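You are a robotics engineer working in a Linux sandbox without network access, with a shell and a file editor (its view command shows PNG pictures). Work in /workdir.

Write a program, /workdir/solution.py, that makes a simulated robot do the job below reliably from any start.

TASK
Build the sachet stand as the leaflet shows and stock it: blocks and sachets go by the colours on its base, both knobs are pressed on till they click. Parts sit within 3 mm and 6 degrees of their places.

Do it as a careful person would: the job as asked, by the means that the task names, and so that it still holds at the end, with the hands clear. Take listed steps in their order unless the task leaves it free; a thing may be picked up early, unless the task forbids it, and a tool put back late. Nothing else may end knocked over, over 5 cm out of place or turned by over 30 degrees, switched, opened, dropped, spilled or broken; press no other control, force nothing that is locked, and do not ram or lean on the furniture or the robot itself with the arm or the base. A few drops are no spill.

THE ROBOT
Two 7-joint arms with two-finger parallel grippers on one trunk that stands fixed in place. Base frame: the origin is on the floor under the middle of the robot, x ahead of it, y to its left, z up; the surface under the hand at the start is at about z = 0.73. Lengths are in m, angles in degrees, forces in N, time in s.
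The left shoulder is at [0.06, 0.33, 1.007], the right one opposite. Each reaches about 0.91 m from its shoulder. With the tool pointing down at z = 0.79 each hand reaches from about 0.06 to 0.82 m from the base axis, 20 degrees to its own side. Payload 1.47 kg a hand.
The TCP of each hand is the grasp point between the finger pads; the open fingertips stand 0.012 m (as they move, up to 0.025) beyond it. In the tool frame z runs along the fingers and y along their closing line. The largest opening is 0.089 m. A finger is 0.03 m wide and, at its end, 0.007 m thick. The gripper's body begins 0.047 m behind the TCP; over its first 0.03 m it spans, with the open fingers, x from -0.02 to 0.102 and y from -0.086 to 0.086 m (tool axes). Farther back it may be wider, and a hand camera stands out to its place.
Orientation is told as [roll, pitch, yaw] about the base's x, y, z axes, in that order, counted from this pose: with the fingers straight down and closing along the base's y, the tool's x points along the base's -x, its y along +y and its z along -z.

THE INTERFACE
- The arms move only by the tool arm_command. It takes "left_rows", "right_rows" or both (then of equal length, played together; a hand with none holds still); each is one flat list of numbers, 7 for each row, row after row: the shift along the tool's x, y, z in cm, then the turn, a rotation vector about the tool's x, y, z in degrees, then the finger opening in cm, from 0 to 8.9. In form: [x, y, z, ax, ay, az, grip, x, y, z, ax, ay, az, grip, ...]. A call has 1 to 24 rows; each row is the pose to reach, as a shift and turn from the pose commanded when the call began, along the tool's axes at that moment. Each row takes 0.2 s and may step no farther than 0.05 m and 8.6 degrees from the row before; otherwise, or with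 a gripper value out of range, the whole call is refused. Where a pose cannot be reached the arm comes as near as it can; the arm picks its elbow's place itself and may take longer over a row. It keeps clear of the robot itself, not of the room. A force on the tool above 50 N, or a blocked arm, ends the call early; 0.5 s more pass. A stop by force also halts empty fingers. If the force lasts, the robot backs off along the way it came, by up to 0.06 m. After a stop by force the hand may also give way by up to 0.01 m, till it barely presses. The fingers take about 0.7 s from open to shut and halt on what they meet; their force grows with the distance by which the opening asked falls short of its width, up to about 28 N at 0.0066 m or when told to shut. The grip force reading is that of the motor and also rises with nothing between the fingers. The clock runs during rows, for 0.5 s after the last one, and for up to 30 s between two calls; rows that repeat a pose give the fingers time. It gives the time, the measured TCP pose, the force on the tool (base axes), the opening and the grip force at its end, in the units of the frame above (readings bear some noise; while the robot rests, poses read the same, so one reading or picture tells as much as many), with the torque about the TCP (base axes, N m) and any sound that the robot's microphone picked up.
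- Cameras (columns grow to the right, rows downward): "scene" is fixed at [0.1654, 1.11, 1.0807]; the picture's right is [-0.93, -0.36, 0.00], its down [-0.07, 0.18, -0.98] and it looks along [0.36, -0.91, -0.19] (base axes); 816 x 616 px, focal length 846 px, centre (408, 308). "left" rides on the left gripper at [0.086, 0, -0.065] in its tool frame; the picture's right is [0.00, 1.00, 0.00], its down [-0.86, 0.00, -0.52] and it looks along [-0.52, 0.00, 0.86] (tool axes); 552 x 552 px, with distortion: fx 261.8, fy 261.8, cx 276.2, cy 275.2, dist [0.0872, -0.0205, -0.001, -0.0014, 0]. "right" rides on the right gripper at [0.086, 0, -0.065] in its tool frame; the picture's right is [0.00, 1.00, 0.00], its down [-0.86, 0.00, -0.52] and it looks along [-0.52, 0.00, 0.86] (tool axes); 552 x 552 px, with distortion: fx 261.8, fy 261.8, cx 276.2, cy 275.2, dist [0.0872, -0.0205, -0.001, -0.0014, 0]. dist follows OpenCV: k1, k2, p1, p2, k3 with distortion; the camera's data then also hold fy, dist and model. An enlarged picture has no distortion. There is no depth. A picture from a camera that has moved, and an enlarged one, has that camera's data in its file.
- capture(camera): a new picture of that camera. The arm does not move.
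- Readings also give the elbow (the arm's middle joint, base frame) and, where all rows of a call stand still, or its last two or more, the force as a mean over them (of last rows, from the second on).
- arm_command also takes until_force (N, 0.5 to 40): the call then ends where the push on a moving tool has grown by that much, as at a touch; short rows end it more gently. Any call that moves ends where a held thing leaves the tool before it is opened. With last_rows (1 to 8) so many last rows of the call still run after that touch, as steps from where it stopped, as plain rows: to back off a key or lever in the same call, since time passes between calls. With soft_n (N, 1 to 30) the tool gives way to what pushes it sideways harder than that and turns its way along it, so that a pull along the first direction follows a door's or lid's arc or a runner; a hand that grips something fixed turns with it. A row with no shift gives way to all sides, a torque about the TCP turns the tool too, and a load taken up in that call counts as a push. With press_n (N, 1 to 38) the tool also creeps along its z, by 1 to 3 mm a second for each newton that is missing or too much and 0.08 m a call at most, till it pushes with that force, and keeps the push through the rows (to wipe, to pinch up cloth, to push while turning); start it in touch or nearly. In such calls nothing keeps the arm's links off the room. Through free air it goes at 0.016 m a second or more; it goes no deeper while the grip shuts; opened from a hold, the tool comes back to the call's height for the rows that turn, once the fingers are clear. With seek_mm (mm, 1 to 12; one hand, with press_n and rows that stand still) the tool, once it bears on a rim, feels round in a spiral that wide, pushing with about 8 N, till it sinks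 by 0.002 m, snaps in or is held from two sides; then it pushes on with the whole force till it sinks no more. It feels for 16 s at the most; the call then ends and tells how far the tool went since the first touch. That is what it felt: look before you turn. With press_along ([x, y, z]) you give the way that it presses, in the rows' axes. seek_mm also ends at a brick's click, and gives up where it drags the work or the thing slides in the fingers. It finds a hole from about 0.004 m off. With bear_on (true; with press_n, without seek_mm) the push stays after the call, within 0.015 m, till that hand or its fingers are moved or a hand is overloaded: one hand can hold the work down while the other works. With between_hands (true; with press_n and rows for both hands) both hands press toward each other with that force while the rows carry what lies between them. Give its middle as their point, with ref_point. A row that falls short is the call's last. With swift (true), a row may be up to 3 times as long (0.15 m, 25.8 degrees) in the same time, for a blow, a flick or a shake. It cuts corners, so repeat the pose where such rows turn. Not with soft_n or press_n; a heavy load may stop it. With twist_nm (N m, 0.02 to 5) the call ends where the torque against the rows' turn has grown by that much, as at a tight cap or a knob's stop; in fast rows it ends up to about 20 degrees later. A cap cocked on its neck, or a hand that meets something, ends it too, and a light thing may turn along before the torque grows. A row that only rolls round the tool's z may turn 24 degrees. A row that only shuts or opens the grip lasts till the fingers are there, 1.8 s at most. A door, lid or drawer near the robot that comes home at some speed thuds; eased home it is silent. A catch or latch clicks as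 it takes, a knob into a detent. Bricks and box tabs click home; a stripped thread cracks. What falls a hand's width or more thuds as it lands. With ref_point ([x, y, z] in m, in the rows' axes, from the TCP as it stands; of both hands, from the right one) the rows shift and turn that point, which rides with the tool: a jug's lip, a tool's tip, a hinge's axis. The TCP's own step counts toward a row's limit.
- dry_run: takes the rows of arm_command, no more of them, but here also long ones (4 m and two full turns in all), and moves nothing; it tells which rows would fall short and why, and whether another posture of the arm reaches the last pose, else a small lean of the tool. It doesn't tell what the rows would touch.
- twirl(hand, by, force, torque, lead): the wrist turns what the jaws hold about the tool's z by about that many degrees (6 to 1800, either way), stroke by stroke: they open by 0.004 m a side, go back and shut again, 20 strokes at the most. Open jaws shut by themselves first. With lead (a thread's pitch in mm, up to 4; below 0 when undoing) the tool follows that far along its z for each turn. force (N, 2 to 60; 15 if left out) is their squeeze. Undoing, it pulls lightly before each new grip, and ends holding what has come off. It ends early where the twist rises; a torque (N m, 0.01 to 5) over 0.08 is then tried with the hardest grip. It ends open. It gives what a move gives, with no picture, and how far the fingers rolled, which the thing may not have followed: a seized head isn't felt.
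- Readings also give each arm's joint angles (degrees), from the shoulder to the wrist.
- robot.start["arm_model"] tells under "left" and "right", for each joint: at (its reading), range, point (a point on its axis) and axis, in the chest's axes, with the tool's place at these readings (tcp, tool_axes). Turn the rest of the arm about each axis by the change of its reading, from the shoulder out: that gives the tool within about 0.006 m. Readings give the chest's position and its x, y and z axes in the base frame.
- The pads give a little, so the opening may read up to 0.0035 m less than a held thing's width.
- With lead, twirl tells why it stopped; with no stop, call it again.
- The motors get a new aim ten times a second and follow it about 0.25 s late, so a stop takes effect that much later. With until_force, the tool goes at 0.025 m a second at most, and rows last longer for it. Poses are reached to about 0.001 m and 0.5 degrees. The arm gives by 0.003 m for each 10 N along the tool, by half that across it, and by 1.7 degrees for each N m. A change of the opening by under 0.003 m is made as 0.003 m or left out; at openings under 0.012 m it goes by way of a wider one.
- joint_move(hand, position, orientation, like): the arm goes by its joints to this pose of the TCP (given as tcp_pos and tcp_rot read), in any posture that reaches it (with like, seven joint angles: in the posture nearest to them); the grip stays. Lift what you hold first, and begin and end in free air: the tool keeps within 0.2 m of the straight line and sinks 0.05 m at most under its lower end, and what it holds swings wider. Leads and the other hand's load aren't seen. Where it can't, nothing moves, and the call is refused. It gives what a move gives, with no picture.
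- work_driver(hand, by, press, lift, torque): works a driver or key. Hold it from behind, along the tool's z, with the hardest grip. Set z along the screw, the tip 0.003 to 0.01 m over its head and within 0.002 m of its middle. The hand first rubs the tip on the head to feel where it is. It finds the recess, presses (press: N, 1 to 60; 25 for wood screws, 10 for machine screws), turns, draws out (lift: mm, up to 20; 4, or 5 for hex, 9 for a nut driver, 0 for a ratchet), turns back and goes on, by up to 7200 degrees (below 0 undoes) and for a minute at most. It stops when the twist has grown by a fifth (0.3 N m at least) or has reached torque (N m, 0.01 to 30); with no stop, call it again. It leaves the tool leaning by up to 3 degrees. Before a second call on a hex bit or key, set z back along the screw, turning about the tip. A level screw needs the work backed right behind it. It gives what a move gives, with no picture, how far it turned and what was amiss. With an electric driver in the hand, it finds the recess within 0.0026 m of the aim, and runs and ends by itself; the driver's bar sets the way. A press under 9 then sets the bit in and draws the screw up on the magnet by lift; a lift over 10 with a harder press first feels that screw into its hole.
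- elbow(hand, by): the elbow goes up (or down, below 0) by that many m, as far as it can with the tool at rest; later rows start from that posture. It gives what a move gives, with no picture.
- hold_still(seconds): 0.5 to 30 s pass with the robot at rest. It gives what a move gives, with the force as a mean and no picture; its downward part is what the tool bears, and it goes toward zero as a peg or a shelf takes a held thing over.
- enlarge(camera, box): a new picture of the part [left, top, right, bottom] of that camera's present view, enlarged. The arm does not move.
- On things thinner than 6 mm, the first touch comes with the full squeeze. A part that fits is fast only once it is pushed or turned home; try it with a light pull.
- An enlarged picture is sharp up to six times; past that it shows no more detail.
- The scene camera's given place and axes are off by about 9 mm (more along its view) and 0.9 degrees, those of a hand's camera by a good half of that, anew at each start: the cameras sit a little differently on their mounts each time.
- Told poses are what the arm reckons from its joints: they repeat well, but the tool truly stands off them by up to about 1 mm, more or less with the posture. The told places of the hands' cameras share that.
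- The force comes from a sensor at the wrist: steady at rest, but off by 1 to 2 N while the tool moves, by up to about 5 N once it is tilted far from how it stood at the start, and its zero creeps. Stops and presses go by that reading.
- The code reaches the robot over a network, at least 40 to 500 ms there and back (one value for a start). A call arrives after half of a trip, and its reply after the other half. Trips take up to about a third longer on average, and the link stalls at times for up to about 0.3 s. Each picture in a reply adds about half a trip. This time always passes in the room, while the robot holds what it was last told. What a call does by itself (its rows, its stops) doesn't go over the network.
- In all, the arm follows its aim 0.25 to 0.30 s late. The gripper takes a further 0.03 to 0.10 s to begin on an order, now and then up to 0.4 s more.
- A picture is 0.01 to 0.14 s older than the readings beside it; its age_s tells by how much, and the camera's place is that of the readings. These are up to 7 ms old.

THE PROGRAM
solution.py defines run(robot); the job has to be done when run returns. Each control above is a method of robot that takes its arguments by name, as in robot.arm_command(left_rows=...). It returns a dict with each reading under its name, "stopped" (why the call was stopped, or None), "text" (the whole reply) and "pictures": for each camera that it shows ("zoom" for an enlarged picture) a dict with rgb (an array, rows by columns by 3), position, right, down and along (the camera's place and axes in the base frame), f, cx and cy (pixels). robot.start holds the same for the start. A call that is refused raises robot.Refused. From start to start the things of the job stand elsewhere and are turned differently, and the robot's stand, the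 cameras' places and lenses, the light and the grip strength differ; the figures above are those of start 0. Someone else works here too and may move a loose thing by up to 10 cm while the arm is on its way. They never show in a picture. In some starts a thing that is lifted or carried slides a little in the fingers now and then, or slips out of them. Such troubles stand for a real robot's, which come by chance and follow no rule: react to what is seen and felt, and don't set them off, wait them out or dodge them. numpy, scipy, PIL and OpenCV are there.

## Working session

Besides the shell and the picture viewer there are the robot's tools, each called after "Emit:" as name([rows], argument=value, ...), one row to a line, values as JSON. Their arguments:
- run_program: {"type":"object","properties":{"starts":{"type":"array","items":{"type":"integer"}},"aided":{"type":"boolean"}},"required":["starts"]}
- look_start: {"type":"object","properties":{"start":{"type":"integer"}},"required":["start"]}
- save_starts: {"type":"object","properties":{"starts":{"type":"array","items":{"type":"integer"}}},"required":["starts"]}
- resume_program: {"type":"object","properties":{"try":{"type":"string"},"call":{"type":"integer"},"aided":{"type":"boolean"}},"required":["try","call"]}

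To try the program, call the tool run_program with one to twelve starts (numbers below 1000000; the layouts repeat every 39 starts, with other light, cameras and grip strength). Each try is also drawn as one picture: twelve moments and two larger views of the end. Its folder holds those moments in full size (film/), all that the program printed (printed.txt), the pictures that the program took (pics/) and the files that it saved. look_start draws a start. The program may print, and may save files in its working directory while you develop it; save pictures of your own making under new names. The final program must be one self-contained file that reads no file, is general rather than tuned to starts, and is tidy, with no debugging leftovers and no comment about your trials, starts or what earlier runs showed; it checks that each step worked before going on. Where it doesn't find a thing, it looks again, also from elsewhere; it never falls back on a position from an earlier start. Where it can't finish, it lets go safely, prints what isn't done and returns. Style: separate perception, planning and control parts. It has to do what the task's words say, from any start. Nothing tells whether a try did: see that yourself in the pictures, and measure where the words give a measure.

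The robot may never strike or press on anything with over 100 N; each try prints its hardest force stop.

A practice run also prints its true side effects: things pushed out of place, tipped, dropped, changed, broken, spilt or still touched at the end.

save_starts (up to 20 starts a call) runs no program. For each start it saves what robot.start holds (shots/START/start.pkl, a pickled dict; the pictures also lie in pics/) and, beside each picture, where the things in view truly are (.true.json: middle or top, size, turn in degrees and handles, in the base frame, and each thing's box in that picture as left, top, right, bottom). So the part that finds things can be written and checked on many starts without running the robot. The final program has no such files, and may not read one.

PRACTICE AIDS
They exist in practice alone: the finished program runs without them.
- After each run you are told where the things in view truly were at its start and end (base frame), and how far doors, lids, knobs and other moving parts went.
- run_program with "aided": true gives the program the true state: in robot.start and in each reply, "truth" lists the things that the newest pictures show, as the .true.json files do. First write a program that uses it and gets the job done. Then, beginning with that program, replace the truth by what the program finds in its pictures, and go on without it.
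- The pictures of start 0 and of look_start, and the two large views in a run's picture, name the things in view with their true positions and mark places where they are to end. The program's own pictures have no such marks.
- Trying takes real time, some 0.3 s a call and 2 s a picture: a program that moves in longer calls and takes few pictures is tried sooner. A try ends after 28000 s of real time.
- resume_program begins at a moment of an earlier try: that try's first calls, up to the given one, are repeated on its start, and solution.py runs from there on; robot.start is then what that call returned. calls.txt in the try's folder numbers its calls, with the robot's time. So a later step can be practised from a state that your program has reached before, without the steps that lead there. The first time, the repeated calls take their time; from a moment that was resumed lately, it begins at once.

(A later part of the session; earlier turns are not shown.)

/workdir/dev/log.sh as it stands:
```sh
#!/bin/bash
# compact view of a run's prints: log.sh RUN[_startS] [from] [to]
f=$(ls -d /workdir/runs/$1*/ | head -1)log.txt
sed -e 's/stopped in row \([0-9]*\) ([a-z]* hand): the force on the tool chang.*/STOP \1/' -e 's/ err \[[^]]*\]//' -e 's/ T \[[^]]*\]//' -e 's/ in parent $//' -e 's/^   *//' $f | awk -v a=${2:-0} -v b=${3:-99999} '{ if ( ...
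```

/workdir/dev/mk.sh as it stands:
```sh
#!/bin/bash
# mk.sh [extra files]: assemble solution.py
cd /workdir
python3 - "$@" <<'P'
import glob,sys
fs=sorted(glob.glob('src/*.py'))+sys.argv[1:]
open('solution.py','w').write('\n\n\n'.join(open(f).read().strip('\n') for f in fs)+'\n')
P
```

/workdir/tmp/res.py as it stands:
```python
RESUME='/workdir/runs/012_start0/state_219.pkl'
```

```bash
cd /workdir; cat src/70_control.py src/80_crew.py
```

```text
# ----------------------------------------------------------------------------
# Control, part 1: one hand with its camera and its force sensor.
# ----------------------------------------------------------------------------

class Stuck(Exception):
    """The job cannot be finished."""


class Trouble(Exception):
    """A step did not go as planned."""


class Lost(Trouble):
    """A thing is not where it was believed to be, and has to be searched for."""

    def __init__(self, thing, how):
        super().__init__(f"the {thing} {how}")
        thing.lost = True


class Hand:
    def __init__(self, robot, side, readings):
        self.robot, self.side, self.readings = robot, side, readings
        chest = shift(*(1000 * np.array(readings["chest position"])))
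        chest[:3, :3] = np.array(readings["chest axes"]).T
        self.arm = Arm(readings["arm_model"][side], chest)
        self.mount, self.tool = Frame(), Frame()
        self.drift = Frame(parent=self.tool)
        self.hold, self.load, self.taken = Frame(parent=self.drift), None, None
        self.lens = View(readings["pictures"][side], self.mount)
        self.opening, self.clicks, self.setbacks = min(self.width, FULLY_OPEN), 0, 0
        self.partner = self.berth = None
        self.sync(self.lens)
        self.aim = self.T

    def read(self, name):
        return np.array(self.readings[f"{self.side}_{name}"], float)

    @property
    def told(self):
        roll, pitch, yaw = self.read("tcp_rot")
        return tool_pose(1000 * self.read("tcp_pos"), yaw, pitch, roll)

    @property
    def T(self):
        return self.tool.T

    @property
    def joints(self):
        return self.read("joint angles")

    @property
    def width(self):
        return 1000 * float(self.read("grip_width"))

    def body(self, camera=True):
        return Body(gripper_shape(round(self.width), True, camera), self.drift.world)

    @property
    def pieces(self):
        """The shapes that move with the tool, and their poses in it."""
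        pieces = [(gripper_shape(round(max(self.width, self.opening))), np.eye(4))]
        return pieces + ([(self.load.shape, self.hold.T @ self.load.T)] if self.load else [])

    def sync(self, view):
        """Take the tool's pose from the place of its camera."""
        self.tool.T = view.told.copy()
        self.offset = self.T[:3, 3] - self.told[:3, 3]

    def note(self, reply):
        self.readings.update(reply)
        self.clicks += any(sound in str(reply.get("heard", "")) for sound in ("snap", "click"))
        self.tool.T = shift(*self.offset) @ self.told

    def picture(self, points=None):
        """The whole picture, or the enlarged part of it around the points; None if these are out of view."""
        if points is None:
            return self.robot.capture(camera=self.side)["pictures"][self.side]
        self.lens.told = self.drift.world
        pixels = self.lens.project(points)
        low, high = (pixels.min(0) - 6).clip(0, self.lens.size), (pixels.max(0) + 6).clip(0, self.lens.size)
        if (high - low).min() < 10:
            return None
        half = max((high - low).max() / 2, self.lens.size[0] / 12)
        middle = ((low + high) / 2).clip(half, self.lens.size - half)
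        region = [int(round(v)) for v in (*(middle - half), *(middle + half))]
        return self.robot.enlarge(camera=self.side, box=region)["pictures"]["zoom"]

    def play(self, poses, **options):
        """One call that goes through the poses.  Returns why it ended early, or None."""
        rows = []
        for T in poses:
            v = untwist(inv(self.aim) @ T)
            rows += [*(v[:3] / 10), *v[3:], self.opening / 10]
        reply = self.robot.arm_command(**{f"{self.side}_rows": [float(v) for v in rows]}, **options)
        self.note(reply)
        early = reply["stopped"] or next((key for key in reply if "out of reach" in key), None)
        if early:
            passed = [blend(A, B, s) for A, B in zip([self.aim, *poses], poses) for s in (0.25, 0.5, 0.75, 1)]
            poses = [min(passed, key=lambda T: sum(gap(T, self.T)))]
        # The joints stick and slip about their aim, so only a share of a small miss is taken as lasting.
        length, angle = gap(poses[-1], self.T)
        self.aim = blend(poses[-1], self.T, 0.3 if length < 1.3 and angle < 0.5 else 1.0)
        self.check_load()
        return early

    def check_load(self):
        if self.load and self.width < 1.5:
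            raise Lost(self.let_go(), "slipped out of the fingers")

    def move(self, *path, step=35.0, rest=0, **options):
        """Go along straight lines through the poses.  Returns why it ended early, or None."""
        poses, T = [], self.aim
        for goal in path:
            length, angle = gap(T, goal)
            count = int(max(length / step, angle / 7.5) - 1e-6) + 1
            poses += [blend(T, goal, (k + 1) / count) for k in range(count)]
            T = goal
        poses += [T] * rest
        while poses:
            count = 1
            while count < min(24, len(poses)) and gap(self.aim, poses[count])[1] < 170:
                count += 1
            length, angle = gap(self.aim, poses[0])
            if length > 48 or angle > 8.4:
                poses.insert(0, blend(self.aim, poses[0], 1 / np.ceil(max(length / 35, angle / 7.5))))
                continue
            early = self.play(poses[:count], **options)
            if early:
                return early
            poses = poses[count:]
        return None

    def go(self, *path, **options):
        early = self.move(*path, **options)
        if early:
            raise Trouble(f"the {self.side} arm did not get there ({early})")

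    def press(self, force):
        """Push straight down for a moment."""
        self.play([self.aim] * 8, press_n=force, press_along=[float(v) for v in -self.T[2, :3]])

    def swing(self, goal, joints):
        """Go by the joints to goal, in the given posture.  Tells whether the robot did it."""
        roll, pitch, yaw = Rotation.from_matrix((goal @ TOOL_DOWN)[:3, :3]).as_euler("xyz", degrees=True)
        try:
            self.note(self.robot.joint_move(
                hand=self.side, position=[float(v) / 1000 for v in goal[:3, 3] - self.offset],
                orientation=[float(roll), float(pitch), float(yaw)], like=[float(v) for v in joints]))
        except self.robot.Refused:
            return False
        self.aim = self.T
        self.check_load()
        return gap(self.T, goal)[0] < 10

    def grip(self, opening):
        self.opening = float(np.clip(opening, 0, FULLY_OPEN))
        self.play([self.aim] * 2)

    def open(self):
        """Open empty fingers wide, out of the camera's way."""
        if self.opening < FULLY_OPEN and not self.load:
            self.grip(FULLY_OPEN)

    def take(self, thing, grasp):
        """Note that the thing now rides in the fingers."""
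        self.load, self.taken, self.hold.T, self.setbacks = thing, grasp, grasp.pinch, 0
        thing.parent, thing.T = self.hold, inv(grasp.T @ grasp.pinch)

    def let_go(self):
        """Note that the held thing now stands by itself, and return it."""
        thing, self.load = self.load, None
        thing.attach(None)
        return thing

    @property
    def grasp(self):
        """How the load is held now, after any sliding."""
        grasp = Grasp(self.load.kind, inv(self.hold.T @ self.load.T), self.taken.width, self.taken.bite)
        grasp.possible = True
        return grasp

    def pose_for(self, T):
        """The tool pose that brings the held thing to T."""
        return T @ inv(self.drift.T @ self.hold.T @ self.load.T)
# ----------------------------------------------------------------------------
# Control, part 2: both hands move through the scene and look at it.
# ----------------------------------------------------------------------------

HIGH = 1050.0
KIT = [(PLATE_RACK, None, 1), (SACHET_RACK, None, 1), *((BLOCK, c, 1) for c in COLOURS), (BAR, None, 1), (KNOB, None, 2)]
LOOKOUTS = [(x, y) for x in (520, 740) for y in (0, 240, -240)]


class Crew:
    def __init__(self, robot):
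        readings = dict(robot.start)
        self.hands = left, right = [Hand(robot, side, readings) for side in ("left", "right")]
        left.partner, right.partner = right, left
        self.scene = Scene()

    def way(self, hand, goal):
        room = Room(self.scene.without(hand.load) + [hand.partner.body()])
        return route(hand.arm, room, hand.pieces, hand.T, hand.joints, goal)

    def travel(self, hand, goal):
        """Take the hand to goal over everything; an empty hand also gets an easy posture."""
        path, easy = self.way(hand, goal), hand.arm.easy_posture(goal, 5)
        if easy is not None and (path is None or not hand.load and np.abs(hand.arm.follow(hand.joints, path)[0] - easy).max() > 60):
            self.unwind(hand, goal)
            path = self.way(hand, goal)
        if path is None:
            raise Trouble(f"the {hand.side} arm has no free way")
        hand.drift.T = np.eye(4)
        hand.go(*path, rest=1)

    def unwind(self, hand, goal):
        """Rise, and swing into an easy posture over goal."""
        height = CEILING if hand.load else HIGH
        start, end = (hand.arm.pulled_in(raised(T, max(0.0, height - T[2, 3])), 30) for T in (hand.T, goal))
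        if hand.T[2, 3] < height - 10:
            hand.move(start)
        joints = hand.arm.easy_posture(end, 5)
        if joints is not None:
            hand.swing(end, joints)

    def stand_by(self, hand):
        if gap(hand.T, hand.berth)[0] > 25:
            self.travel(hand, hand.berth)
        hand.open()

    def look(self, hand, points=None, drift=None):
        """A list with the hand's view, enlarged around the points if any are given."""
        picture = hand.picture(points)
        if picture is None:
            return []
        view = View(picture, hand.mount, drift)
        hand.sync(view)
        view.screens = [hand.body(camera=False), hand.partner.body()]
        return [view]

    def look_twice(self, hand, *regions):
        """Views of each region from the working hand and from the other, which also shows the whole stand."""
        stand, other = apply(self.scene.base.world, box(-130, 130, -60, 60, 0, 100)), hand.partner
        views = self.look(other, np.vstack([stand, *regions]), other.drift)
        for k, points in enumerate(regions):
            views += self.look(hand, points, hand.drift)
            views += self.look(other, points, other.drift) if k or len(regions) == 1 else []
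        return views

    def look_around(self, x, y):
        """Whole and enlarged views of a place on the table from several sides."""
        hand, views = min(self.hands, key=lambda h: (bool(h.load), -y * outward(h.arm))), []
        self.stand_by(hand.partner)
        for options in ring_poses(hand.arm, x, y):
            for T in options:
                with contextlib.suppress(Trouble):
                    self.travel(hand, T)
                    hand.open()
                    views += self.look(hand) + self.look(hand, circle(x, y, 170, TABLE + 20))
                    break
        return views

    def lookouts(self, near):
        """Yield sets of views of the table, beginning near that place."""
        for place in [near, *sorted(LOOKOUTS, key=lambda p: np.hypot(p[0] - near[0], p[1] - near[1]))]:
            yield self.look_around(*place)

    def moor(self):
        """Give each hand its place beside the stand."""
        for hand in self.hands:
            hand.berth = watch_pose(hand.arm, self.scene.base)

    def search(self, thing):
        """Find a lost thing again."""
        if not any(self.scene.recover(views, thing) for views in self.lookouts(thing.middle[:2])):
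            raise Stuck(f"the {thing} is not to be found")
        if thing is self.scene.base:
            self.moor()

    def find(self, views, kind, colour=None):
        """Add a part that stands on the table to the scene, looking from elsewhere if the views do not show it."""
        if not any(self.scene.identify(some, kind, colour) for some in itertools.chain([views], self.lookouts((620, 0)))):
            raise Stuck(f"the {kind.name} is not to be found")

    def survey(self):
        """Calibrate the cameras on the base and find all parts.  Returns the colours of the base's dots."""
        scene, views = self.scene, []
        for hand in self.hands:
            hand.berth = overhead(hand.arm, 620, 200 * outward(hand.arm))
            self.unwind(hand, hand.berth)
        for hand in self.hands:
            views += self.look(hand)
        if not any(scene.identify([view], BASE) for view in views):
            self.find(views, BASE)
        above, around = list(views), []
        self.moor()
        self.stand_by(self.hands[1])
        for hand in self.hands:
            for k, T in enumerate([*calibration_poses(hand.arm, scene.base), hand.berth]):
                self.travel(hand, T)
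                around += self.look(hand) + self.look(hand, apply(scene.base.T, 1.1 * BASE.shape.corners))
                above += around[-2:-1] if k == 1 else []
        if not scene.calibrate(views + around):
            raise Stuck("the cameras do not agree on the base")
        for kind, colour, count in KIT:
            for _ in range(count):
                self.find(above, kind, colour)
        leaflet = find_leaflet(above, scene.base)
        scene.scenery += [leaflet] if leaflet else []
        scene.bare = bare_table(above, scene.things)
        return self.read_colours(views + around)

    def read_colours(self, views):
        """Tell the colours of the sachets and of the dots, looking closer while they do not add up."""
        scene = self.scene
        for _ in range(4):
            for sachet in scene.all(SACHET):
                sachet.colour = scene.read_colour(views, sachet) or sachet.colour
            dots = scene.read_dots(views)
            if any(len(scene.all(SACHET, colour)) != 2 for colour in COLOURS):
                views = views + self.look_around(*scene.all(SACHET_RACK)[0].middle[:2])
            elif set(dots) != set(COLOURS):
                views = views + self.look_around(*scene.base.middle[:2])
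            else:
                return dots
        raise Stuck("the colours cannot be told apart")
```

```bash
cd /workdir; cat src/85_handling.py src/90_task.py; cat dev/dbg.py
```

```text
# ----------------------------------------------------------------------------
# Control, part 3: taking, passing, fitting and pressing a part.
# ----------------------------------------------------------------------------

class Fitter(Crew):
    def close_on(self, hand, grasp, T):
        """Reach for the part at T and shut the fingers.  Tells whether they hold it; if not they have backed off."""
        opening = hand.opening
        if not hand.move(T @ grasp.backed_off(grasp.bite + 8), T @ grasp.T, step=5, until_force=7) \
                or gap(hand.T, T @ grasp.T)[0] < 2:
            hand.grip(0)
            if abs(hand.width - grasp.width) < 3:
                return True
            hand.grip(opening)
        hand.move(T @ grasp.backed_off(grasp.bite + 14), step=10)
        return False

    def pick(self, thing, plan):
        hand, grasp, site = plan.hand, plan.grasp, plan.sites[0]
        self.stand_by(hand.partner)
        hand.opening = site.fingers(grasp)[1]
        tipped = inv(taken_at(thing)) @ site.T
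        self.travel(hand, hand.arm.pulled_in(site.T @ grasp.backed_off(grasp.bite + 55), 8))
        for back in (grasp.bite + 14, 0):
            around = apply(thing.world, box(*np.c_[thing.shape.low - 12, thing.shape.high + 12].ravel()))
            if not self.scene.locate(self.look(hand, around), thing, 8 if back else 3):
                thing.chain[-1].lost = not seen(thing.chain[-1])
                raise Lost(thing, "is not where it was")
            if back:
                hand.go(taken_at(thing) @ tipped @ grasp.backed_off(back), step=20, rest=1)
        if not self.close_on(hand, grasp, taken_at(thing) @ tipped):
            raise Lost(thing, "was not between the fingers")
        hand.take(thing, grasp)
        if hand.move(raised(hand.aim, site.rise), step=5, until_force=15):
            self.withdraw(hand, site.fingers(grasp)[1])
            raise Lost(thing, "is caught")

    def withdraw(self, hand, opening, by=12):
        """Open the fingers and draw them off the part."""
        bite, thing = hand.taken.bite, hand.let_go()
        hand.grip(opening)
        hand.move(hand.aim @ shift(z=-bite - by), step=10, rest=1)
        return thing

    def hand_over(self, giver, taken, T):
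        """Pass the load to the other hand, with the part at T."""
        taker, thing = giver.partner, giver.load
        self.stand_by(taker)
        self.travel(giver, giver.arm.pulled_in(shift(y=200 * outward(giver.arm)) @ giver.pose_for(T), 20))
        taker.opening = taken.opened(14)
        self.travel(taker, T @ taken.backed_off(taken.bite + 50))
        self.travel(giver, giver.pose_for(T))
        for back in (taken.bite + 14, 0):
            views = self.look(taker, thing.corners) + self.look(giver, thing.corners, giver.drift)
            if not self.scene.gauge(views, thing):
                raise Trouble(f"the {thing} has turned in the fingers")
            if elbow_room(giver.grasp, taken) < 0.5:
                raise Trouble(f"the {thing} has slid in the fingers")
            if back:
                taker.go(thing.world @ taken.backed_off(back), step=20, rest=1)
        if not self.close_on(taker, taken, thing.world):
            raise Trouble(f"the {taker.side} hand did not get hold of the {thing}")
        self.withdraw(giver, giver.taken.opened(14), 50)
        taker.take(thing, taken)
        self.stand_by(giver)

    def set_down(self, plan):
        """Stand the held part on the table."""
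        hand, site = plan.hand, plan.sites[0]
        self.stand_by(hand.partner)
        self.travel(hand, hand.pose_for(raised(site.T, HOVER)))
        hand.move(hand.pose_for(raised(site.T, 8)), step=4, until_force=4)
        hand.move(hand.pose_for(raised(site.T, -4)), step=1, until_force=4)
        self.withdraw(hand, site.fingers(plan.grasp)[1]).attach(None, site.T)

    def put_away(self, hand):
        """Lower the held part onto a free place, however it hangs, and let go."""
        thing = hand.load
        self.stand_by(hand.partner)
        for place in self.scene.free_places(thing, (500, 80 * outward(hand.arm)), 4):
            down = tool_pose(place[:3, 3], heading(hand.T @ TOOL_DOWN))
            above = raised(down, 2 * thing.shape.radius + 40)
            if self.way(hand, above):
                self.travel(hand, above)
                break
        hand.move(raised(hand.aim, TABLE + 15 - hand.aim[2, 3]), step=4, until_force=4)
        self.withdraw(hand, FULLY_OPEN, 40).lost = True

    def measure(self, hand, step, close):
        """Look at the held part and its seat with both cameras.  Returns the seat, turned like the part."""
        thing, base = hand.load, self.scene.base
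        seat = step.seat(base)
        whole = np.vstack([thing.corners, apply(seat, step.contacts)])
        spots = [apply(seat, point + box(-22, 22, -22, 22, -12, 25)) for point in step.contacts]
        spots = [np.vstack(spots)] if step.span < 50 else spots
        shows = self.scene.measure(self.look_twice(hand, whole, *(spots if close else ())), thing)
        hand.check_load()
        if not seen(base, 0.35):
            raise Lost(base, "is not where it was")
        if not shows:
            raise Trouble(f"the {thing} has turned in the fingers")
        seat = step.seat(base)
        return seat @ step.nearest_turn(seat, thing.world)

    def lower(self, hand, seat, top, bottom):
        """Bring the held part down on its seat till it bears.  Returns how high above the seat it is then."""
        heights, kind = [top], hand.load.kind
        while heights[-1] > bottom:
            heights.append(max(bottom, heights[-1] - (3.5 if bottom + 10 < heights[-1] < kind.entry - 3 else 1.0)))
        hand.move(*(hand.pose_for(raised(seat, h)) for h in heights), until_force=4 if kind is SACHET else 5)
        return (inv(seat) @ hand.load.world)[2, 3]

    def insert(self, step, plan):
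        """Bring the held part over its seat and into it, and let go."""
        hand, kind, site = plan.hand, step.kind, plan.sites[0]
        _, opening, drop = site.fingers(plan.grasp)
        self.stand_by(hand.partner)
        self.travel(hand, hover(hand, site))
        seat = self.measure(hand, step, False)
        if gap(plan.grasp.T, hand.grasp.T)[1] > 7:
            raise Trouble(f"the {hand.load} has turned in the fingers")
        hand.move(*(hand.pose_for(raised(seat, kind.entry + h)) for h in (12, 4.5)), step=5, rest=1, until_force=6)
        for offsets in step.trials():
            seat, height = self.measure(hand, step, True), kind.entry + 3.5
            for offset in offsets:
                height = self.lower(hand, seat @ shift(*offset), height - 0.5, drop or -3.5)
                if height < (7 if kind is KNOB else drop + 2):
                    return self.release(hand, step, opening)
            hand.go(*(hand.pose_for(raised(seat, kind.entry + h)) for h in (7, 4.5)), step=8, rest=1)
        hand.go(hand.pose_for(raised(seat, kind.entry + HOVER)), step=8)
        raise Trouble(f"the {hand.load} does not go in")

    def release(self, hand, step, opening):
        """Let go of the part on its seat, and see that it sits there."""
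        base, thing = self.scene.base, self.withdraw(hand, opening)
        seat = step.seat(base)
        thing.attach(base, seat @ step.nearest_turn(seat, thing.world))
        shows = self.scene.inspect(self.look_twice(hand, thing.corners), hand.drift, thing)
        thing.attach(None)
        if not (shows and step.seated(base, thing)):
            raise Lost(thing, "does not sit right")

    def press_home(self, hand, knob):
        """Press a knob down with the shut fingertips.  Tells whether it clicked."""
        clicks = hand.clicks
        hand.grip(0)
        tips = apply(hand.drift.world, rectangle(0, 0, 14, 6, fingertip(0)))
        tip = tips[tips[:, 2] < tips[:, 2].min() + 1.5].mean(0)
        touch = shift(*(apply(knob.world, knob.shape.high[2] * UP) - tip)) @ hand.T
        hand.go(raised(touch, 12), raised(touch, 4), step=10)
        hand.move(raised(touch, -8), step=1, until_force=4)
        for force in (22, 30, 38):
            if hand.clicks == clicks:
                hand.press(force)
        hand.opening = 40.0
        hand.go(raised(touch, 8), raised(touch, 25), step=5, rest=1)
        self.scene.inspect(self.look_twice(hand, knob.corners), hand.drift, knob)
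        return hand.clicks > clicks
# ----------------------------------------------------------------------------
# The job: what to do next.
# ----------------------------------------------------------------------------

class Builder(Fitter):
    def __init__(self, robot):
        super().__init__(robot)
        self.steps, self.tried = [], []

    def outlook(self, thing, T):
        """What it will cost to fit the thing from T when its turn has come."""
        scene, kind, costs = self.scene, thing.kind, []
        for k, step in enumerate(self.steps):
            if step.takes(thing) and not step.thing:
                built = [Body(s.kind.shape, scene.base.T @ s.T) for s in self.steps[:k]]
                room = Room([b for b in scene.bodies if b in scene.scenery or not b.kind.grips] + built)
                plan = next(plans(self.hands, grasps(kind), [Site(room, T, lift_for(kind), Site.TAKING)],
                                  seats(room, kind, scene.base.T @ step.T)), None)
                costs.append(plan.cost if plan else np.inf)
        return max(costs)

    def stopovers(self, thing, below=np.inf):
        """Sites on the table where the thing can stand and be fitted from at a cost below the given one."""
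        room, sites = Room(self.scene.without(thing)), []
        for place in self.scene.free_places(thing, (450, thing.middle[1]), 6) if thing.kind.stands else ():
            for yaw in (0, 90) if thing.kind is not KNOB and len(sites) < 8 else (0,) * (len(sites) < 24):
                cost = self.outlook(thing, place @ pose(yaw=yaw))
                sites += [Site(room, place @ pose(yaw=yaw + turn), 20, Site.LEAVING, cost / 2)
                          for turn in thing.kind.turns if cost < below]
        return sites

    def first_plan(self, thing, *sites, limit=FAIR):
        """The cheapest Plan that takes the thing from where it is to one of the sites, or None."""
        return next(plans(self.hands, grasps(thing.kind), sources(Room(self.scene.without(thing)), thing), *sites,
                          shunned=self.tried, limit=limit), None)

    def fetch_far_knob(self):
        """Pick up a knob that the finished frame would bar the way to.  Tells whether there was one."""
        for knob in sorted(self.scene.all(KNOB), key=lambda k: k.middle[0]):
            cost = self.outlook(knob, knob.world)
            plan = self.first_plan(knob, self.stopovers(knob, cost - 2), limit=LAST_RESORT) if cost > 7 else None
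            if plan:
                self.pick(knob, plan)
                return True
        return False

    def fetch(self, step, loose):
        """Pick up a part for the step: one that has fallen first, and by the simplest way that leads to its seat."""
        def goals(thing):
            return seats(Room(self.scene.without(thing)), step.kind, step.seat(self.scene.base))

        def by_handover(thing):
            room = Room(self.scene.without(thing))
            holds = plans(self.hands, grasps(step.kind), sources(room, thing), shunned=self.tried, limit=LAST_RESORT, varied=True)
            best = Passing(room, self.hands, step.kind, goals(thing)).best(holds)
            return best and best[0]

        ways = (lambda thing: self.first_plan(thing, goals(thing)),
                lambda thing: self.first_plan(thing, self.stopovers(thing)),
                by_handover,
                lambda thing: self.first_plan(thing, goals(thing), limit=LAST_RESORT))
        for things, way in itertools.product(([t for t in loose if t.parent is None], [t for t in loose if t.parent]), ways):
            options = [(plan, thing) for thing in things if (plan := way(thing))]
            if options:
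                plan, thing = min(options, key=lambda option: option[0].cost)
                self.tried.append((plan.hand, plan.grasp.T))
                return self.pick(thing, plan)
        raise Stuck(f"no hand can fetch the {step}")

    def deliver(self, hand, step):
        """Fit the held part if this hold allows it; otherwise get a better hold."""
        thing, grasp = hand.load, hand.grasp
        room = Room(self.scene.without(thing))
        goals = seats(room, step.kind, step.seat(self.scene.base)) if step.takes(thing) else []
        direct = list(plans([hand], [grasp], goals, limit=LAST_RESORT))
        fair = [plan for plan in direct if plan.cost < FAIR]
        if fair:
            return self.insert(step, next((p for p in fair if self.way(hand, hover(hand, p.sites[0]))), fair[0]))
        stopover = next(plans([hand], [grasp], self.stopovers(thing), limit=LAST_RESORT), None)
        if stopover:
            return self.set_down(stopover)
        handover = goals and Passing(room, self.hands, step.kind, goals).best([Plan(hand, grasp, (), 0.0)])
        if handover:
            return self.hand_over(hand, *handover[1:])
        return self.insert(step, direct[0]) if direct else self.put_away(hand)

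    def fasten(self, step):
        """Press the step's knob home, with the hand that has set it on if that is still there."""
        knob = step.thing
        hand = min(self.hands, key=lambda h: gap(h.T, knob.world)[0])
        if gap(hand.T, knob.world)[0] > 80:
            plan = self.first_plan(knob, limit=LAST_RESORT)
            if plan is None:
                raise Stuck("no hand can press the knob")
            hand = plan.hand
            self.stand_by(hand.partner)
            self.travel(hand, knob.world @ plan.grasp.backed_off(plan.grasp.bite + 14))
        step.presses += 1
        step.done = self.press_home(hand, knob) or step.presses == 3
        if step.presses == 3:
            print("a knob is pressed on, but no click was heard")

    def advance(self, step):
        """Do the next thing that the step calls for."""
        base = self.scene.base
        lost = next((t for t in self.scene.things if t.lost), None)
        holder = next((hand for hand in self.hands if hand.load), None)
        loose = [t for t in self.scene.things if step.takes(t) and t.parent is not base]
        seated = next((t for t in loose if step.seated(base, t)), None)
        if lost:
            self.search(lost)
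        elif holder and holder.setbacks >= 3:
            self.put_away(holder)
        elif holder:
            self.deliver(holder, step)
        elif step.thing:
            self.fasten(step)
        elif seated:
            step.accept(base, seated)
        elif not (step is self.steps[len(POCKETS)] and self.fetch_far_knob()):
            self.fetch(step, loose)

    def carry_out(self, step):
        self.tried = []
        for _ in range(40):
            try:
                self.advance(step)
            except Trouble as trouble:
                print(trouble)
                for hand in self.hands:
                    hand.setbacks += 1
            if step.done:
                return print(f"fitted: {step}")
        raise Stuck(f"the {step} will not be fitted")

    def build(self):
        self.steps = self.steps or leaflet_steps(self.survey())
        for step in self.steps:
            if not step.done:
                self.carry_out(step)

    def stand_clear(self):
        """Let go of what is still held, and take both hands away from the work."""
        for hand in self.hands:
            for _ in range(3):
                with contextlib.suppress(Trouble):
                    if hand.load:
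                        self.put_away(hand)
                    self.stand_by(hand)
                    break


def run(robot):
    builder = Builder(robot)
    try:
        builder.build()
    except (Stuck, Trouble, robot.Refused) as reason:
        left = ", ".join(str(step) for step in builder.steps if not step.done)
        print(f"Stopped: {reason}.  Not done: {left or 'the whole stand'}.")
    builder.stand_clear()
import pickle, time as _time, traceback, io, os
np.set_printoptions(suppress=True, linewidth=200, precision=2)
import builtins
_print, _said = builtins.print, []
def print(*a, **k):
    if SPY is None: return _print(*a, **k)
    line = ' '.join(str(v) for v in a); _said.append(line)
    with open('log.txt', 'a') as f: f.write(line + '\n')
_KIT = {k.name: k for k in (BASE, PLATE_RACK, SACHET_RACK, BLOCK, SACHET, BOARD, RAIL, BAR, KNOB, SIGN)}
class _Spy:
    truth = None
    def __init__(s, robot): s.r, s.n, s.start, s.Refused, s.t, s.wait = robot, 0, robot.start, robot.Refused, 0, 0
    def __getattr__(s, name):
        def call(**kw):
            t = _time.time()
            try: r = getattr(s.r, name)(**kw)
            except s.Refused as e: print('REFUSED', name, e); raise
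            s.truth = r.get('truth') or s.truth; s.n += 1; s.wait += _time.time() - t; s.t = r.get('time', s.t)
            for k, p in r.get('pictures', {}).items(): p['file'] = '%03d_%s' % (s.n, k)
            odd = {k: v for k, v in r.items() if not k.startswith(('left_', 'right_', 'chest', 'text', 'pictures', 'time', 'stopped', 'truth')) and 'allow' not in k}
            if name in ('arm_command', 'joint_move') and (odd or r.get('stopped') or 'until_force' in kw):
                side = kw.get('hand') or ('left' if 'left_rows' in kw else 'right')
                print('   #%d %.0fs %s' % (s.n, s.t, side[0]), 1000 * np.array(r[side + '_tcp_pos']), 'F', r[side + '_wrist_force'], 'w', r[side + '_grip_width'], (r.get('stopped') or '').replace('stopped in row', 'STOP').replace('the force on the tool changed', '')[:(8 if 'was asked' in (r.get('stopped') or '') else 90)], str(odd)[:200] if odd else '')
            return r
        return call
class _P(pickle.Pickler):
    def persistent_id(s, o):
        if isinstance(o, Kind): return ('kind', o.name)
        if isinstance(o, Shape):
            for k in _KIT.values():
                if k.shape is o: return ('shape', k.name)
            if hasattr(o, 'args'): return ('grip', o.args)
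        if isinstance(o, Grasp) and 0: pass
        if isinstance(o, _Spy): return ('robot', 0)
        if isinstance(o, type) and o.__module__ == View.__module__: return ('class', o.__name__)
class _U(pickle.Unpickler):
    robot = None
    def persistent_load(s, i):
        return {'kind': lambda n: _KIT[n], 'shape': lambda n: _KIT[n].shape, 'grip': lambda a: gripper_shape(*a), 'robot': lambda n: s.robot, 'class': lambda n: globals()[n]}[i[0]](i[1])
_gs = gripper_shape
def gripper_shape(*a, **k):
    s = _gs(*a, **k)
    if not k: s.args = a
    return s
_vi = View.__init__
def _view_init(s, picture, *a, **k):
    _vi(s, picture, *a, **k); s.file = picture.get('file')
View.__init__ = _view_init
View.__getstate__ = lambda s: {k: v for k, v in s.__dict__.items() if k not in ('rgb', 'tone', 'layers')}
Hand.__getstate__ = lambda s: {k: v for k, v in s.__dict__.items() if k != 'readings'}
def _dump(name, o):
    with open(name, 'wb') as f: _P(f).dump(o)
def _load(name, robot=None):
    u = _U(open(name, 'rb')); u.robot = robot; return u.load()
def _views(views, folder):
    calls = [int(l.split()[0]) for l in open(folder + '/calls.txt') if l.split()[-1] in ('enlarge', 'capture')]
    files = dict(zip(calls[::-1], sorted((f for f in os.listdir(folder + '/pics') if f.endswith('png')), key=lambda f: -int(f.split('_')[0]))))
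    for v in views:
        v.rgb = np.ascontiguousarray(cv2.imread(f'{folder}/pics/' + files[int(v.file.split('_')[0])])[..., ::-1]); v.tone = cv2.GaussianBlur(np.log(v.rgb.astype(np.float32) + 14), (0, 0), 0.8)
SPY = None
def _p(T): return '(%.1f %.1f %.1f | %.1f %.1f %.1f)' % tuple(untwist(T))
def HOLD0(thing): return next(h.taken.pinch for h in BUILDER.hands if h.load is thing)
def _trace_scene(name):
    f = getattr(Scene, name)
    def g(s, views, *a, **k):
        if SPY is None: return f(s, views, *a, **k)
        if name == 'locate' and a[0].kind is SACHET_RACK: return f(s, views, *a, **k)
        tag = 'fit_%03d_%s' % (SPY.n, name); os.makedirs('fits', exist_ok=True)
        _dump(f'fits/{tag}.pkl', (s, views, a, k)); t = _time.time()
        if name == 'recover': pickle.dump(SPY.truth, open(f'fits/truth_{SPY.n:03d}.pkl', 'wb'))
        r = f(s, views, *a, **k)
        print('  ', tag, '%.1fs' % (_time.time() - t), ' '.join('%s:%d/%.2f' % (str(b).replace(' ', '_'), b.seen, b.support) for b in s.things if b.sought and b.seen and name != 'recover'), r if name != 'identify' else (a, r and _p(r.T))[1])
        if name == 'gauge': print('      hold', _p(inv(HOLD0(a[0])) @ a[0].parent.T), 'drift', _p(a[0].parent.parent.T))
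        if name == 'recover' and SPY.truth: print('      truth', [(t['name'], np.round(1000 * np.array(t['centre']), 1).tolist(), {k: v for k, v in t.items() if k not in ('name', 'centre', 'box', 'size')}) for t in SPY.truth if 'centre' in t and np.linalg.norm(1000 * np.array(t['centre']) - a[0].middle) < 25], 'middle', a[0].middle)
        if name in ('locate', 'inspect', 'recover'): th = a[name == 'inspect']; print('      at', _p(th.world), 'in parent', _p(th.T) if th.parent else '')
        if name == 'calibrate': print('      mounts', [_p(m.T) for m in dict.fromkeys(v.mount for v in views)], 'base', _p(s.base.T), 'play', np.abs([untwist(v.drift.T) for v in views]).max(0))
        return r
    setattr(Scene, name, g)
for _n in ('identify', 'calibrate', 'locate', 'measure', 'inspect', 'recover', 'gauge'): _trace_scene(_n)
_measure = Builder.measure
def _m(s, hand, step, *a, **k):
    seat = _measure(s, hand, step, *a, **k)
    print('      miss', _p(inv(seat) @ hand.load.world), 'hold', _p(inv(hand.taken.pinch) @ hand.hold.T), 'drift', _p(hand.drift.T), _p(hand.partner.drift.T), 'base', _p(s.scene.base.T)); return seat
Builder.measure = _m
_lower = Builder.lower
def _l(s, hand, seat, *a):
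    h = _lower(s, hand, seat, *a); print('      low', _p(inv(seat) @ hand.load.world)); return h
Builder.lower = _l
def _g(g): return 'w%d bite %.0f at (%.0f %.0f %.0f) z(%.2f %.2f %.2f)' % (g.width, g.bite, *g.T[:3, 3], *g.T[:3, 2])
_adv = Builder.advance
LAST = 99
def _a(s, step):
    if s.steps.index(step) > LAST: raise Stuck('enough')
    step.n = getattr(step, 'n', 0) + 1
    if step.n > 16: raise Stuck('too long')
    _dump('state_%03d.pkl' % SPY.n, s); s._t = _time.time(); s._step = step; _adv(s, step)
Builder.advance = _a
_pick = Builder.pick
def _pk(s, thing, p):
    print('== #%d %.0fs' % (SPY.n, SPY.t), thing, p.hand.side, 'tilt %d' % round(180 - lean(p.sites[0].T @ p.grasp.T)), _g(p.grasp), 'open %.0f cost %.1f sites %d (%.1fs)' % (p.sites[0].fingers(p.grasp)[1], p.cost, len(p.sites), _time.time() - s._t))
    _pick(s, thing, p); k = s.steps.index(s._step)
    if k in DROPS and k not in _dropped and s._step.takes(thing): _dropped.add(k); _drop(s, p.hand, k)
Builder.pick = _pk
DROPS, _dropped = (), set()
def _drop(s, hand, k):
    """practice only: let the part fall on its way"""
    r = np.random.default_rng(int(1e4 * abs(s.scene.base.T[0, 3])) % 100000 + k)
    room = Room(s.scene.without(hand.load))
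    p = next(plans([hand], [hand.grasp], seats(room, s._step.kind, s._step.seat(s.scene.base)), limit=40), None)
    path = p and s.way(hand, hover(hand, p.sites[0]))
    if not path: return
    poses = [hand.aim]
    for T in path: poses += line(poses[-1], T, 35)
    n = min(len(poses), int(r.integers(2, 7)))
    hand.move(*poses[1:n])
    rows = []
    for T in (poses[n:n + 2] + [poses[-1]] * 2)[:2]:
        v = untwist(inv(hand.aim) @ T); rows += [*(v[:3] / 10), *v[3:], min(88.8, hand.width + 30) / 10]
    print('   DROP at', _p(hand.load.world))
    hand.note(hand.robot.arm_command(**{hand.side + '_rows': [float(v) for v in rows]})); hand.aim = hand.T
    hand.opening = min(88.8, hand.width)
    raise Lost(hand.let_go(), 'was dropped for practice')
def _note(name, text):
    f = getattr(Builder, name)
    def g(s, *a):
        print('-- #%d %.0fs' % (SPY.n, SPY.t), name, text(*a), '(%.1fs)' % (_time.time() - s._t)); return f(s, *a)
    setattr(Builder, name, g)
_note('insert', lambda step, p: '%s tilt %d open/drop %s cost %.1f' % (p.hand.side, round(180 - lean(p.sites[0].T @ p.grasp.T)), p.sites[0].fingers(p.grasp)[1:], p.cost))
_note('hand_over', lambda h, g, T: '%s gives %s, taken %s at %s' % (h.side, _g(h.grasp), _g(g), _p(T)))
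_note('set_down', lambda p: _p(p.sites[0].T))
_note('put_away', lambda h: h.side)
_note('search', lambda t: '%s from %s' % (t, t.middle))
_init = Builder.__init__
def _bi(s, robot):
    global BUILDER
    BUILDER = s; _init(s, robot)
Builder.__init__ = _bi
BUILDER = None
_run = run
def run(robot):
    global SPY, BUILDER
    SPY = _Spy(robot); t = _time.time()
    try:
        if RESUME:
            BUILDER = b = _load(RESUME, SPY); _dropped.update(range(sum(s.done for s in b.steps) + (not REDROP))); SPY.n = int(RESUME[-7:-4]); readings = dict(robot.start)
            for h in b.hands: h.readings = readings
            if 'left_tcp_pos' not in readings: b.hands[0].note(robot.hold_still(seconds=0.5)); SPY.n += 1
            b.build(); b.stand_clear()
        else: _run(SPY)
    except Exception:
        [print(l) for l in traceback.format_exc().splitlines()]
        if BUILDER: _dump('state_%03d.pkl' % SPY.n, BUILDER)
    print('END calls', SPY.n, 'sim', SPY.t, 'real %.0f waiting %.0f' % (_time.time() - t, SPY.wait))
    _print('; '.join(l[:110] for l in _said if not l.startswith((' ', '==', '--', 'fitted', 'Traceback')))[-900:], '| fitted', sum(l.startswith('fitted') for l in _said))
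RESUME, REDROP = None, False
```

```bash
cd /workdir; ls runs | tail -12; dev/log.sh 022_start0 | grep -v "^fit_.*\(identify\|locate\)" | tail -70 | cut -c1-260
```

```text
020_start13
020_start2
020_start3
020_start5
020_start7
020_start9
021_start0
021_start4
022_start0
022_start4
022_start6
022_start8
the blue sachet was dropped for practice
-- #110 180s search blue sachet from [ 566.42 -135.24  850.8 ] (0.0s)
fit_130_recover 6.1s  True
truth [('plum sachet', [526.0, -145.0, 735.0], {'yaw': -117.0, 'tilt': 90, 'foot_top_z': [0.73, 0.739]})] middle [ 526.32 -144.17  735.36]
at (562.9 -162.7 735.3 | -79.8 -49.3 48.9)
== #130 197s blue sachet right tilt 0 w65 bite 4 at (0 -16 65) z(0.00 1.00 -0.00) open 83 cost 9.6 sites 1 (6.8s)
at (562.4 -163.0 735.1 | -79.7 -49.3 48.9)
at (562.5 -163.2 735.0 | -79.8 -49.3 48.9)
#135 216s r [ 504.2 -133.7  750.1] F [-0.4, 0.0, -0.1] w 0.0828  
the blue sachet was not between the fingers
-- #138 221s search blue sachet from [ 525.96 -144.62  734.99] (0.0s)
fit_156_recover 7.6s  True
truth [('plum sachet', [525.0, -145.0, 735.0], {'yaw': -117.0, 'tilt': 90, 'foot_top_z': [0.73, 0.739]})] middle [ 525.88 -144.97  735.32]
at (562.3 -163.9 735.2 | -80.0 -48.6 48.7)
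== #156 240s blue sachet right tilt 0 w82 bite 4 at (16 -11 41) z(0.00 1.00 0.00) open 89 cost 10.2 sites 1 (7.9s)
at (561.7 -164.5 735.0 | -80.0 -48.5 48.7)
at (561.4 -164.6 734.8 | -80.0 -48.6 48.7)
#161 261s r [ 532.1 -131.8  745. ] F [-0.1, 0.1, -0.2] w 0.0888  
the blue sachet was not between the fingers
-- #164 267s search blue sachet from [ 525.05 -145.68  734.88] (0.0s)
fit_181_recover 5.5s  True
truth [('plum sachet', [527.0, -145.0, 735.0], {'yaw': -117.0, 'tilt': 90, 'foot_top_z': [0.73, 0.739]})] middle [ 527.81 -144.52  735.31]
at (564.3 -163.3 735.3 | -80.0 -48.9 48.8)
== #181 284s blue sachet left tilt 0 w82 bite 4 at (16 -11 41) z(0.00 1.00 0.00) open 89 cost 10.6 sites 1 (8.1s)
at (563.6 -162.8 735.1 | -79.9 -48.9 48.8)
at (563.6 -162.8 734.8 | -79.9 -48.9 48.8)
#187 311s l [ 534.3 -131.6  747.2] F [-0.1, 0.0, 0.8] w 0.0888  
the blue sachet was not between the fingers
-- #190 316s search blue sachet from [ 527.11 -144.03  734.89] (0.0s)
fit_209_recover 7.0s  True
truth [('plum sachet', [527.0, -146.0, 735.0], {'yaw': -117.0, 'tilt': 90, 'foot_top_z': [0.73, 0.739]})] middle [ 528.05 -145.35  735.46]
at (564.5 -164.2 735.4 | -80.1 -48.7 48.8)
== #209 342s blue sachet right tilt 0 w65 bite 2 at (0 -17 65) z(0.00 1.00 -0.00) open 83 cost 10.7 sites 1 (7.8s)
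at (564.1 -164.7 735.1 | -80.1 -48.7 48.8)
at (563.9 -165.0 734.9 | -80.1 -48.7 48.8)
#214 364s r [ 505.7 -135.9  751.8] F [-0.1, 0.0, 0.0] w 0.0824  
the blue sachet was not between the fingers
-- #217 369s search blue sachet from [ 527.49 -146.12  734.92] (0.0s)
fit_236_recover 5.9s  True
truth [('plum sachet', [529.0, -147.0, 735.0], {'yaw': -117.0, 'tilt': 90, 'foot_top_z': [0.73, 0.739]})] middle [ 529.23 -147.03  735.49]
at (565.6 -165.9 735.4 | -79.9 -48.8 48.6)
== #236 392s blue sachet right tilt 0 w65 bite 4 at (0 -16 65) z(0.00 1.00 -0.00) open 83 cost 11.8 sites 1 (7.3s)
at (565.3 -165.8 735.1 | -79.9 -48.8 48.6)
at (565.4 -166.0 734.9 | -79.9 -48.8 48.6)
#241 411s r [ 507.2 -135.4  750.4] F [0.0, -0.1, 0.2] w 0.0828  
the blue sachet was not between the fingers
-- #244 416s search blue sachet from [ 528.96 -147.14  734.98] (0.0s)
fit_262_recover 6.8s  True
truth [('plum sachet', [528.0, -147.0, 735.0], {'yaw': -117.0, 'tilt': 90, 'foot_top_z': [0.73, 0.739]})] middle [ 528.82 -146.36  735.41]
at (565.2 -165.3 735.4 | -80.0 -48.7 48.6)
== #262 435s blue sachet right tilt 0 w82 bite 4 at (16 -11 41) z(0.00 1.00 0.00) open 89 cost 11.7 sites 1 (9.7s)
at (564.6 -165.5 735.1 | -80.0 -48.7 48.6)
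at (564.6 -165.7 734.9 | -80.0 -48.7 48.7)
#267 456s r [ 535.8 -132.7  744.6] F [-0.1, 0.0, -0.1] w 0.0884  
the blue sachet was not between the fingers
-- #270 461s search blue sachet from [ 528.25 -146.8   734.89] (0.0s)
fit_287_recover 10.5s  True
truth [('plum sachet', [529.0, -145.0, 735.0], {'yaw': -117.0, 'tilt': 90, 'foot_top_z': [0.73, 0.739]})] middle [ 529.9  -144.91  735.57]
at (566.4 -163.6 735.5 | -79.9 -48.9 48.8)
== #287 479s blue sachet left tilt 0 w82 bite 4 at (16 -11 41) z(0.00 1.00 0.00) open 89 cost 12.1 sites 1 (7.8s)
at (565.7 -163.3 735.1 | -79.9 -48.9 48.8)
at (565.6 -163.1 734.8 | -79.9 -48.9 48.8)
#293 506s l [ 536.4 -131.7  747. ] F [-1.1, 0.0, 0.5] w 0.0888  
the blue sachet was not between the fingers
-- #296 511s search blue sachet from [ 529.1  -144.34  734.89] (0.0s)
fit_315_recover 6.1s  True
truth [('plum sachet', [530.0, -146.0, 735.0], {'yaw': -117.0, 'tilt': 90, 'foot_top_z': [0.73, 0.739]})] middle [ 530.54 -146.17  735.13]
at (567.1 -164.8 735.0 | -79.8 -49.0 49.0)
Stopped: too long.  Not done: blue sachet, blue sachet, red sachet, red sachet, green sachet, green sachet, end board, end board, side rail, side rail, top bar, knob, knob, sign.
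END calls 316 sim 549.0 real 383 waiting 211
```

```bash
cd /workdir; d=runs/022_start0; ls $d; sed -n '130,142p;158,166p' $d/calls.txt | cut -c1-400; ls $d/pics | sed -n '60,80p'; cat $d/printed.txt | head -20
```

```text
calls.txt
film
film.png
fits
log.txt
pics
printed.txt
solution.py
state_033.pkl
state_041.pkl
state_056.pkl
state_063.pkl
state_078.pkl
state_085.pkl
state_101.pkl
state_110.pkl
state_130.pkl
state_138.pkl
state_156.pkl
state_164.pkl
state_181.pkl
state_190.pkl
state_209.pkl
state_217.pkl
state_236.pkl
state_244.pkl
state_262.pkl
state_270.pkl
state_287.pkl
state_296.pkl
130 197.6 s enlarge
131 212.5 s arm_command
132 212.6 s enlarge
133 214.1 s arm_command
134 214.2 s enlarge
135 216.0 s arm_command
136 217.7 s arm_command
137 219.6 s arm_command
138 220.6 s arm_command
139 224.1 s arm_command
140 225.3 s arm_command
141 225.4 s capture
142 225.6 s enlarge
158 257.6 s enlarge
159 259.1 s arm_command
160 259.2 s enlarge
161 260.9 s arm_command
162 262.8 s arm_command
163 265.5 s arm_command
164 266.7 s arm_command
165 269.8 s arm_command
166 269.9 s capture
060_zoom.png
065_zoom.json
065_zoom.png
066_zoom.json
066_zoom.png
067_zoom.json
067_zoom.png
070_zoom.json
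070_zoom.png
072_zoom.json
072_zoom.png
078_zoom.json
078_zoom.png
079_zoom.json
079_zoom.png
080_zoom.json
080_zoom.png
083_zoom.json
083_zoom.png
084_zoom.json
084_zoom.png
the blue sachet was dropped for practice; the blue sachet was not between the fingers; the blue sachet was not between the fingers; the blue sachet was not between the fingers; the blue sachet was not between the fingers; the blue sachet was not between the fingers; the blue sachet was not between the fingers; the blue sachet was not between the fingers; Stopped: too long.  Not done: blue sachet, blue sachet, red sachet, red sachet, green sachet, green sachet, en; END calls 316 sim 549.0 real 383 waiting 211 | fitted 3
```

```bash
cd /workdir; for s in 4 6 8; do echo ==== $s; dev/log.sh 022_start$s | grep -v "^fit_.*\(identify\|locate\)" | grep -A14 "dropped for practice" | tail -16 | cut -c1-260; done; cat dev/res.sh; cat dev/pics.py
```

```text
==== 4
--
the red sachet was dropped for practice
-- #263 413s search red sachet from [ 560.53 -241.15  899.44] (0.0s)
fit_281_recover 6.6s  True
truth [('cherry sachet', [614.0, -225.0, 735.0], {'yaw': -18.0, 'tilt': 90, 'foot_top_z': [0.73, 0.739]})] middle [ 615.39 -224.72  735.84]
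at (603.1 -263.8 735.9 | 18.5 118.0 118.1)
== #281 430s red sachet right tilt 0 w65 bite 2 at (0 17 17) z(0.00 -1.00 0.00) open 83 cost 10.3 sites 1 (1.7s)
at (602.3 -263.8 735.5 | 18.6 117.9 118.0)
at (602.2 -264.0 735.1 | 18.6 117.9 118.0)
#286 446s r [ 606.8 -248.3  752. ] F [-0.5, -0.4, 0.1] w 0.0828  
the red sachet was not between the fingers
-- #289 450s search red sachet from [ 614.53 -224.91  735.09] (0.0s)
fit_309_recover 7.6s  True
truth [('cherry sachet', [615.0, -224.0, 735.0], {'yaw': -17.0, 'tilt': 90, 'foot_top_z': [0.73, 0.739]})] middle [ 615.96 -223.5   735.89]
at (604.1 -262.7 735.9 | 17.6 118.2 118.3)
== #309 468s red sachet right tilt 0 w65 bite 4 at (0 16 17) z(0.00 -1.00 0.00) open 83 cost 9.8 sites 1 (0.7s)
==== 6
the blue sachet was dropped for practice
-- #117 250s search blue sachet from [ 527.26 -123.28  851.78] (0.0s)
fit_135_recover 6.6s  True
truth [('plum sachet', [489.0, -108.0, 739.0], {'yaw': -134.0, 'tilt': 90, 'foot_top_z': [0.726, 0.751]})] middle [ 490.24 -107.12  739.5 ]
at (519.8 -135.6 739.7 | 57.4 -98.4 -109.2)
== #135 273s blue sachet right tilt 1 w82 bite 12 at (-18 6 41) z(0.26 -0.97 0.00) open 89 cost 9.1 sites 1 (8.2s)
at (519.0 -135.2 739.3 | 57.4 -98.4 -109.2)
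at (518.7 -135.3 739.2 | 57.5 -98.3 -109.2)
#140 294s r [499.6 -95.4 748.5] F [-0.1, 0.1, 0.2] w 0.0888  
the blue sachet was not between the fingers
-- #143 300s search blue sachet from [ 489.12 -106.88  739.04] (0.0s)
fit_160_recover 7.7s  True
truth [('plum sachet', [487.0, -107.0, 735.0], {'yaw': -134.0, 'tilt': 90, 'foot_top_z': [0.73, 0.739]})] middle [ 487.9  -106.44  735.55]
at (517.4 -134.9 735.6 | 42.6 -100.2 -100.1)
== #160 324s blue sachet right tilt 0 w65 bite 4 at (0 16 65) z(0.00 -1.00 0.00) open 76 cost 10.9 sites 1 (5.0s)
==== 8
--
the red sachet was dropped for practice
-- #268 446s search red sachet from [ 557.63 -183.28  897.01] (0.0s)
fit_286_recover 6.7s  True
truth [('cherry sachet', [563.0, -155.0, 767.0], {'yaw': -173.0, 'tilt': 90, 'foot_top_z': [0.762, 0.771]})] middle [ 563.46 -155.14  767.89]
at (568.6 -195.8 768.0 | -90.1 -5.3 5.9)
== #286 464s red sachet right tilt 0 w82 bite 4 at (16 -11 41) z(0.00 1.00 0.00) open 89 cost 11.0 sites 1 (1.6s)
at (568.7 -195.3 767.9 | -90.1 -5.4 6.0)
at (568.4 -195.4 767.8 | -90.1 -5.3 5.9)
#291 478s r [ 578.9 -152.3  777.5] F [0.4, -0.1, -0.1] w 0.0888  
the red sachet was not between the fingers
-- #294 483s search red sachet from [ 563.33 -154.77  767.64] (0.0s)
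REFUSED joint_move it found no way there; nothing moved
fit_312_recover 11.4s  True
truth [('cherry sachet', [564.0, -156.0, 767.0], {'yaw': -173.0, 'tilt': 90, 'foot_top_z': [0.762, 0.771]})] middle [ 563.84 -156.15  767.9 ]
at (568.8 -196.8 768.1 | -90.2 -5.1 5.9)
#!/bin/bash
# res.sh RUN CALL : build solution.py for resuming
cd /workdir; d=$(ls -d runs/$(printf %03d $1)_*${3:-}); echo "RESUME='/workdir/$d/state_$(printf %03d $2).pkl'" > tmp/res.py; dev/mk.sh dev/dbg.py tmp/res.py; basename $d
"""pics.py RUN n... : sheet of the pictures taken at those calls (negative: from the end)"""
import cv2,numpy as np,sys,glob,os
d=(glob.glob(f'/workdir/runs/{sys.argv[1]}') or glob.glob(f'/workdir/runs/{int(sys.argv[1]):03d}_*'))[0]
calls=[int(l.split()[0]) for l in open(d+'/calls.txt') if l.split()[-1] in('enlarge','capture')]
fs=sorted((f for f in os.listdir(d+'/pics') if f.endswith('png')),key=lambda f:int(f.split('_')[0]))
m=dict(zip(calls[::-1],fs[::-1]))
ims=[cv2.resize(cv2.imread(d+'/pics/'+(fs[int(a)] if int(a)<0 else m[int(a)])),(552,552)) for a in sys.argv[2:]]
c=min(3,len(ims)); ims+=[0*ims[0]]*(-len(ims)%c)
cv2.imwrite('/workdir/tmp/m.png',np.vstack([np.hstack(ims[k:k+c]) for k in range(0,len(ims),c)]))
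```

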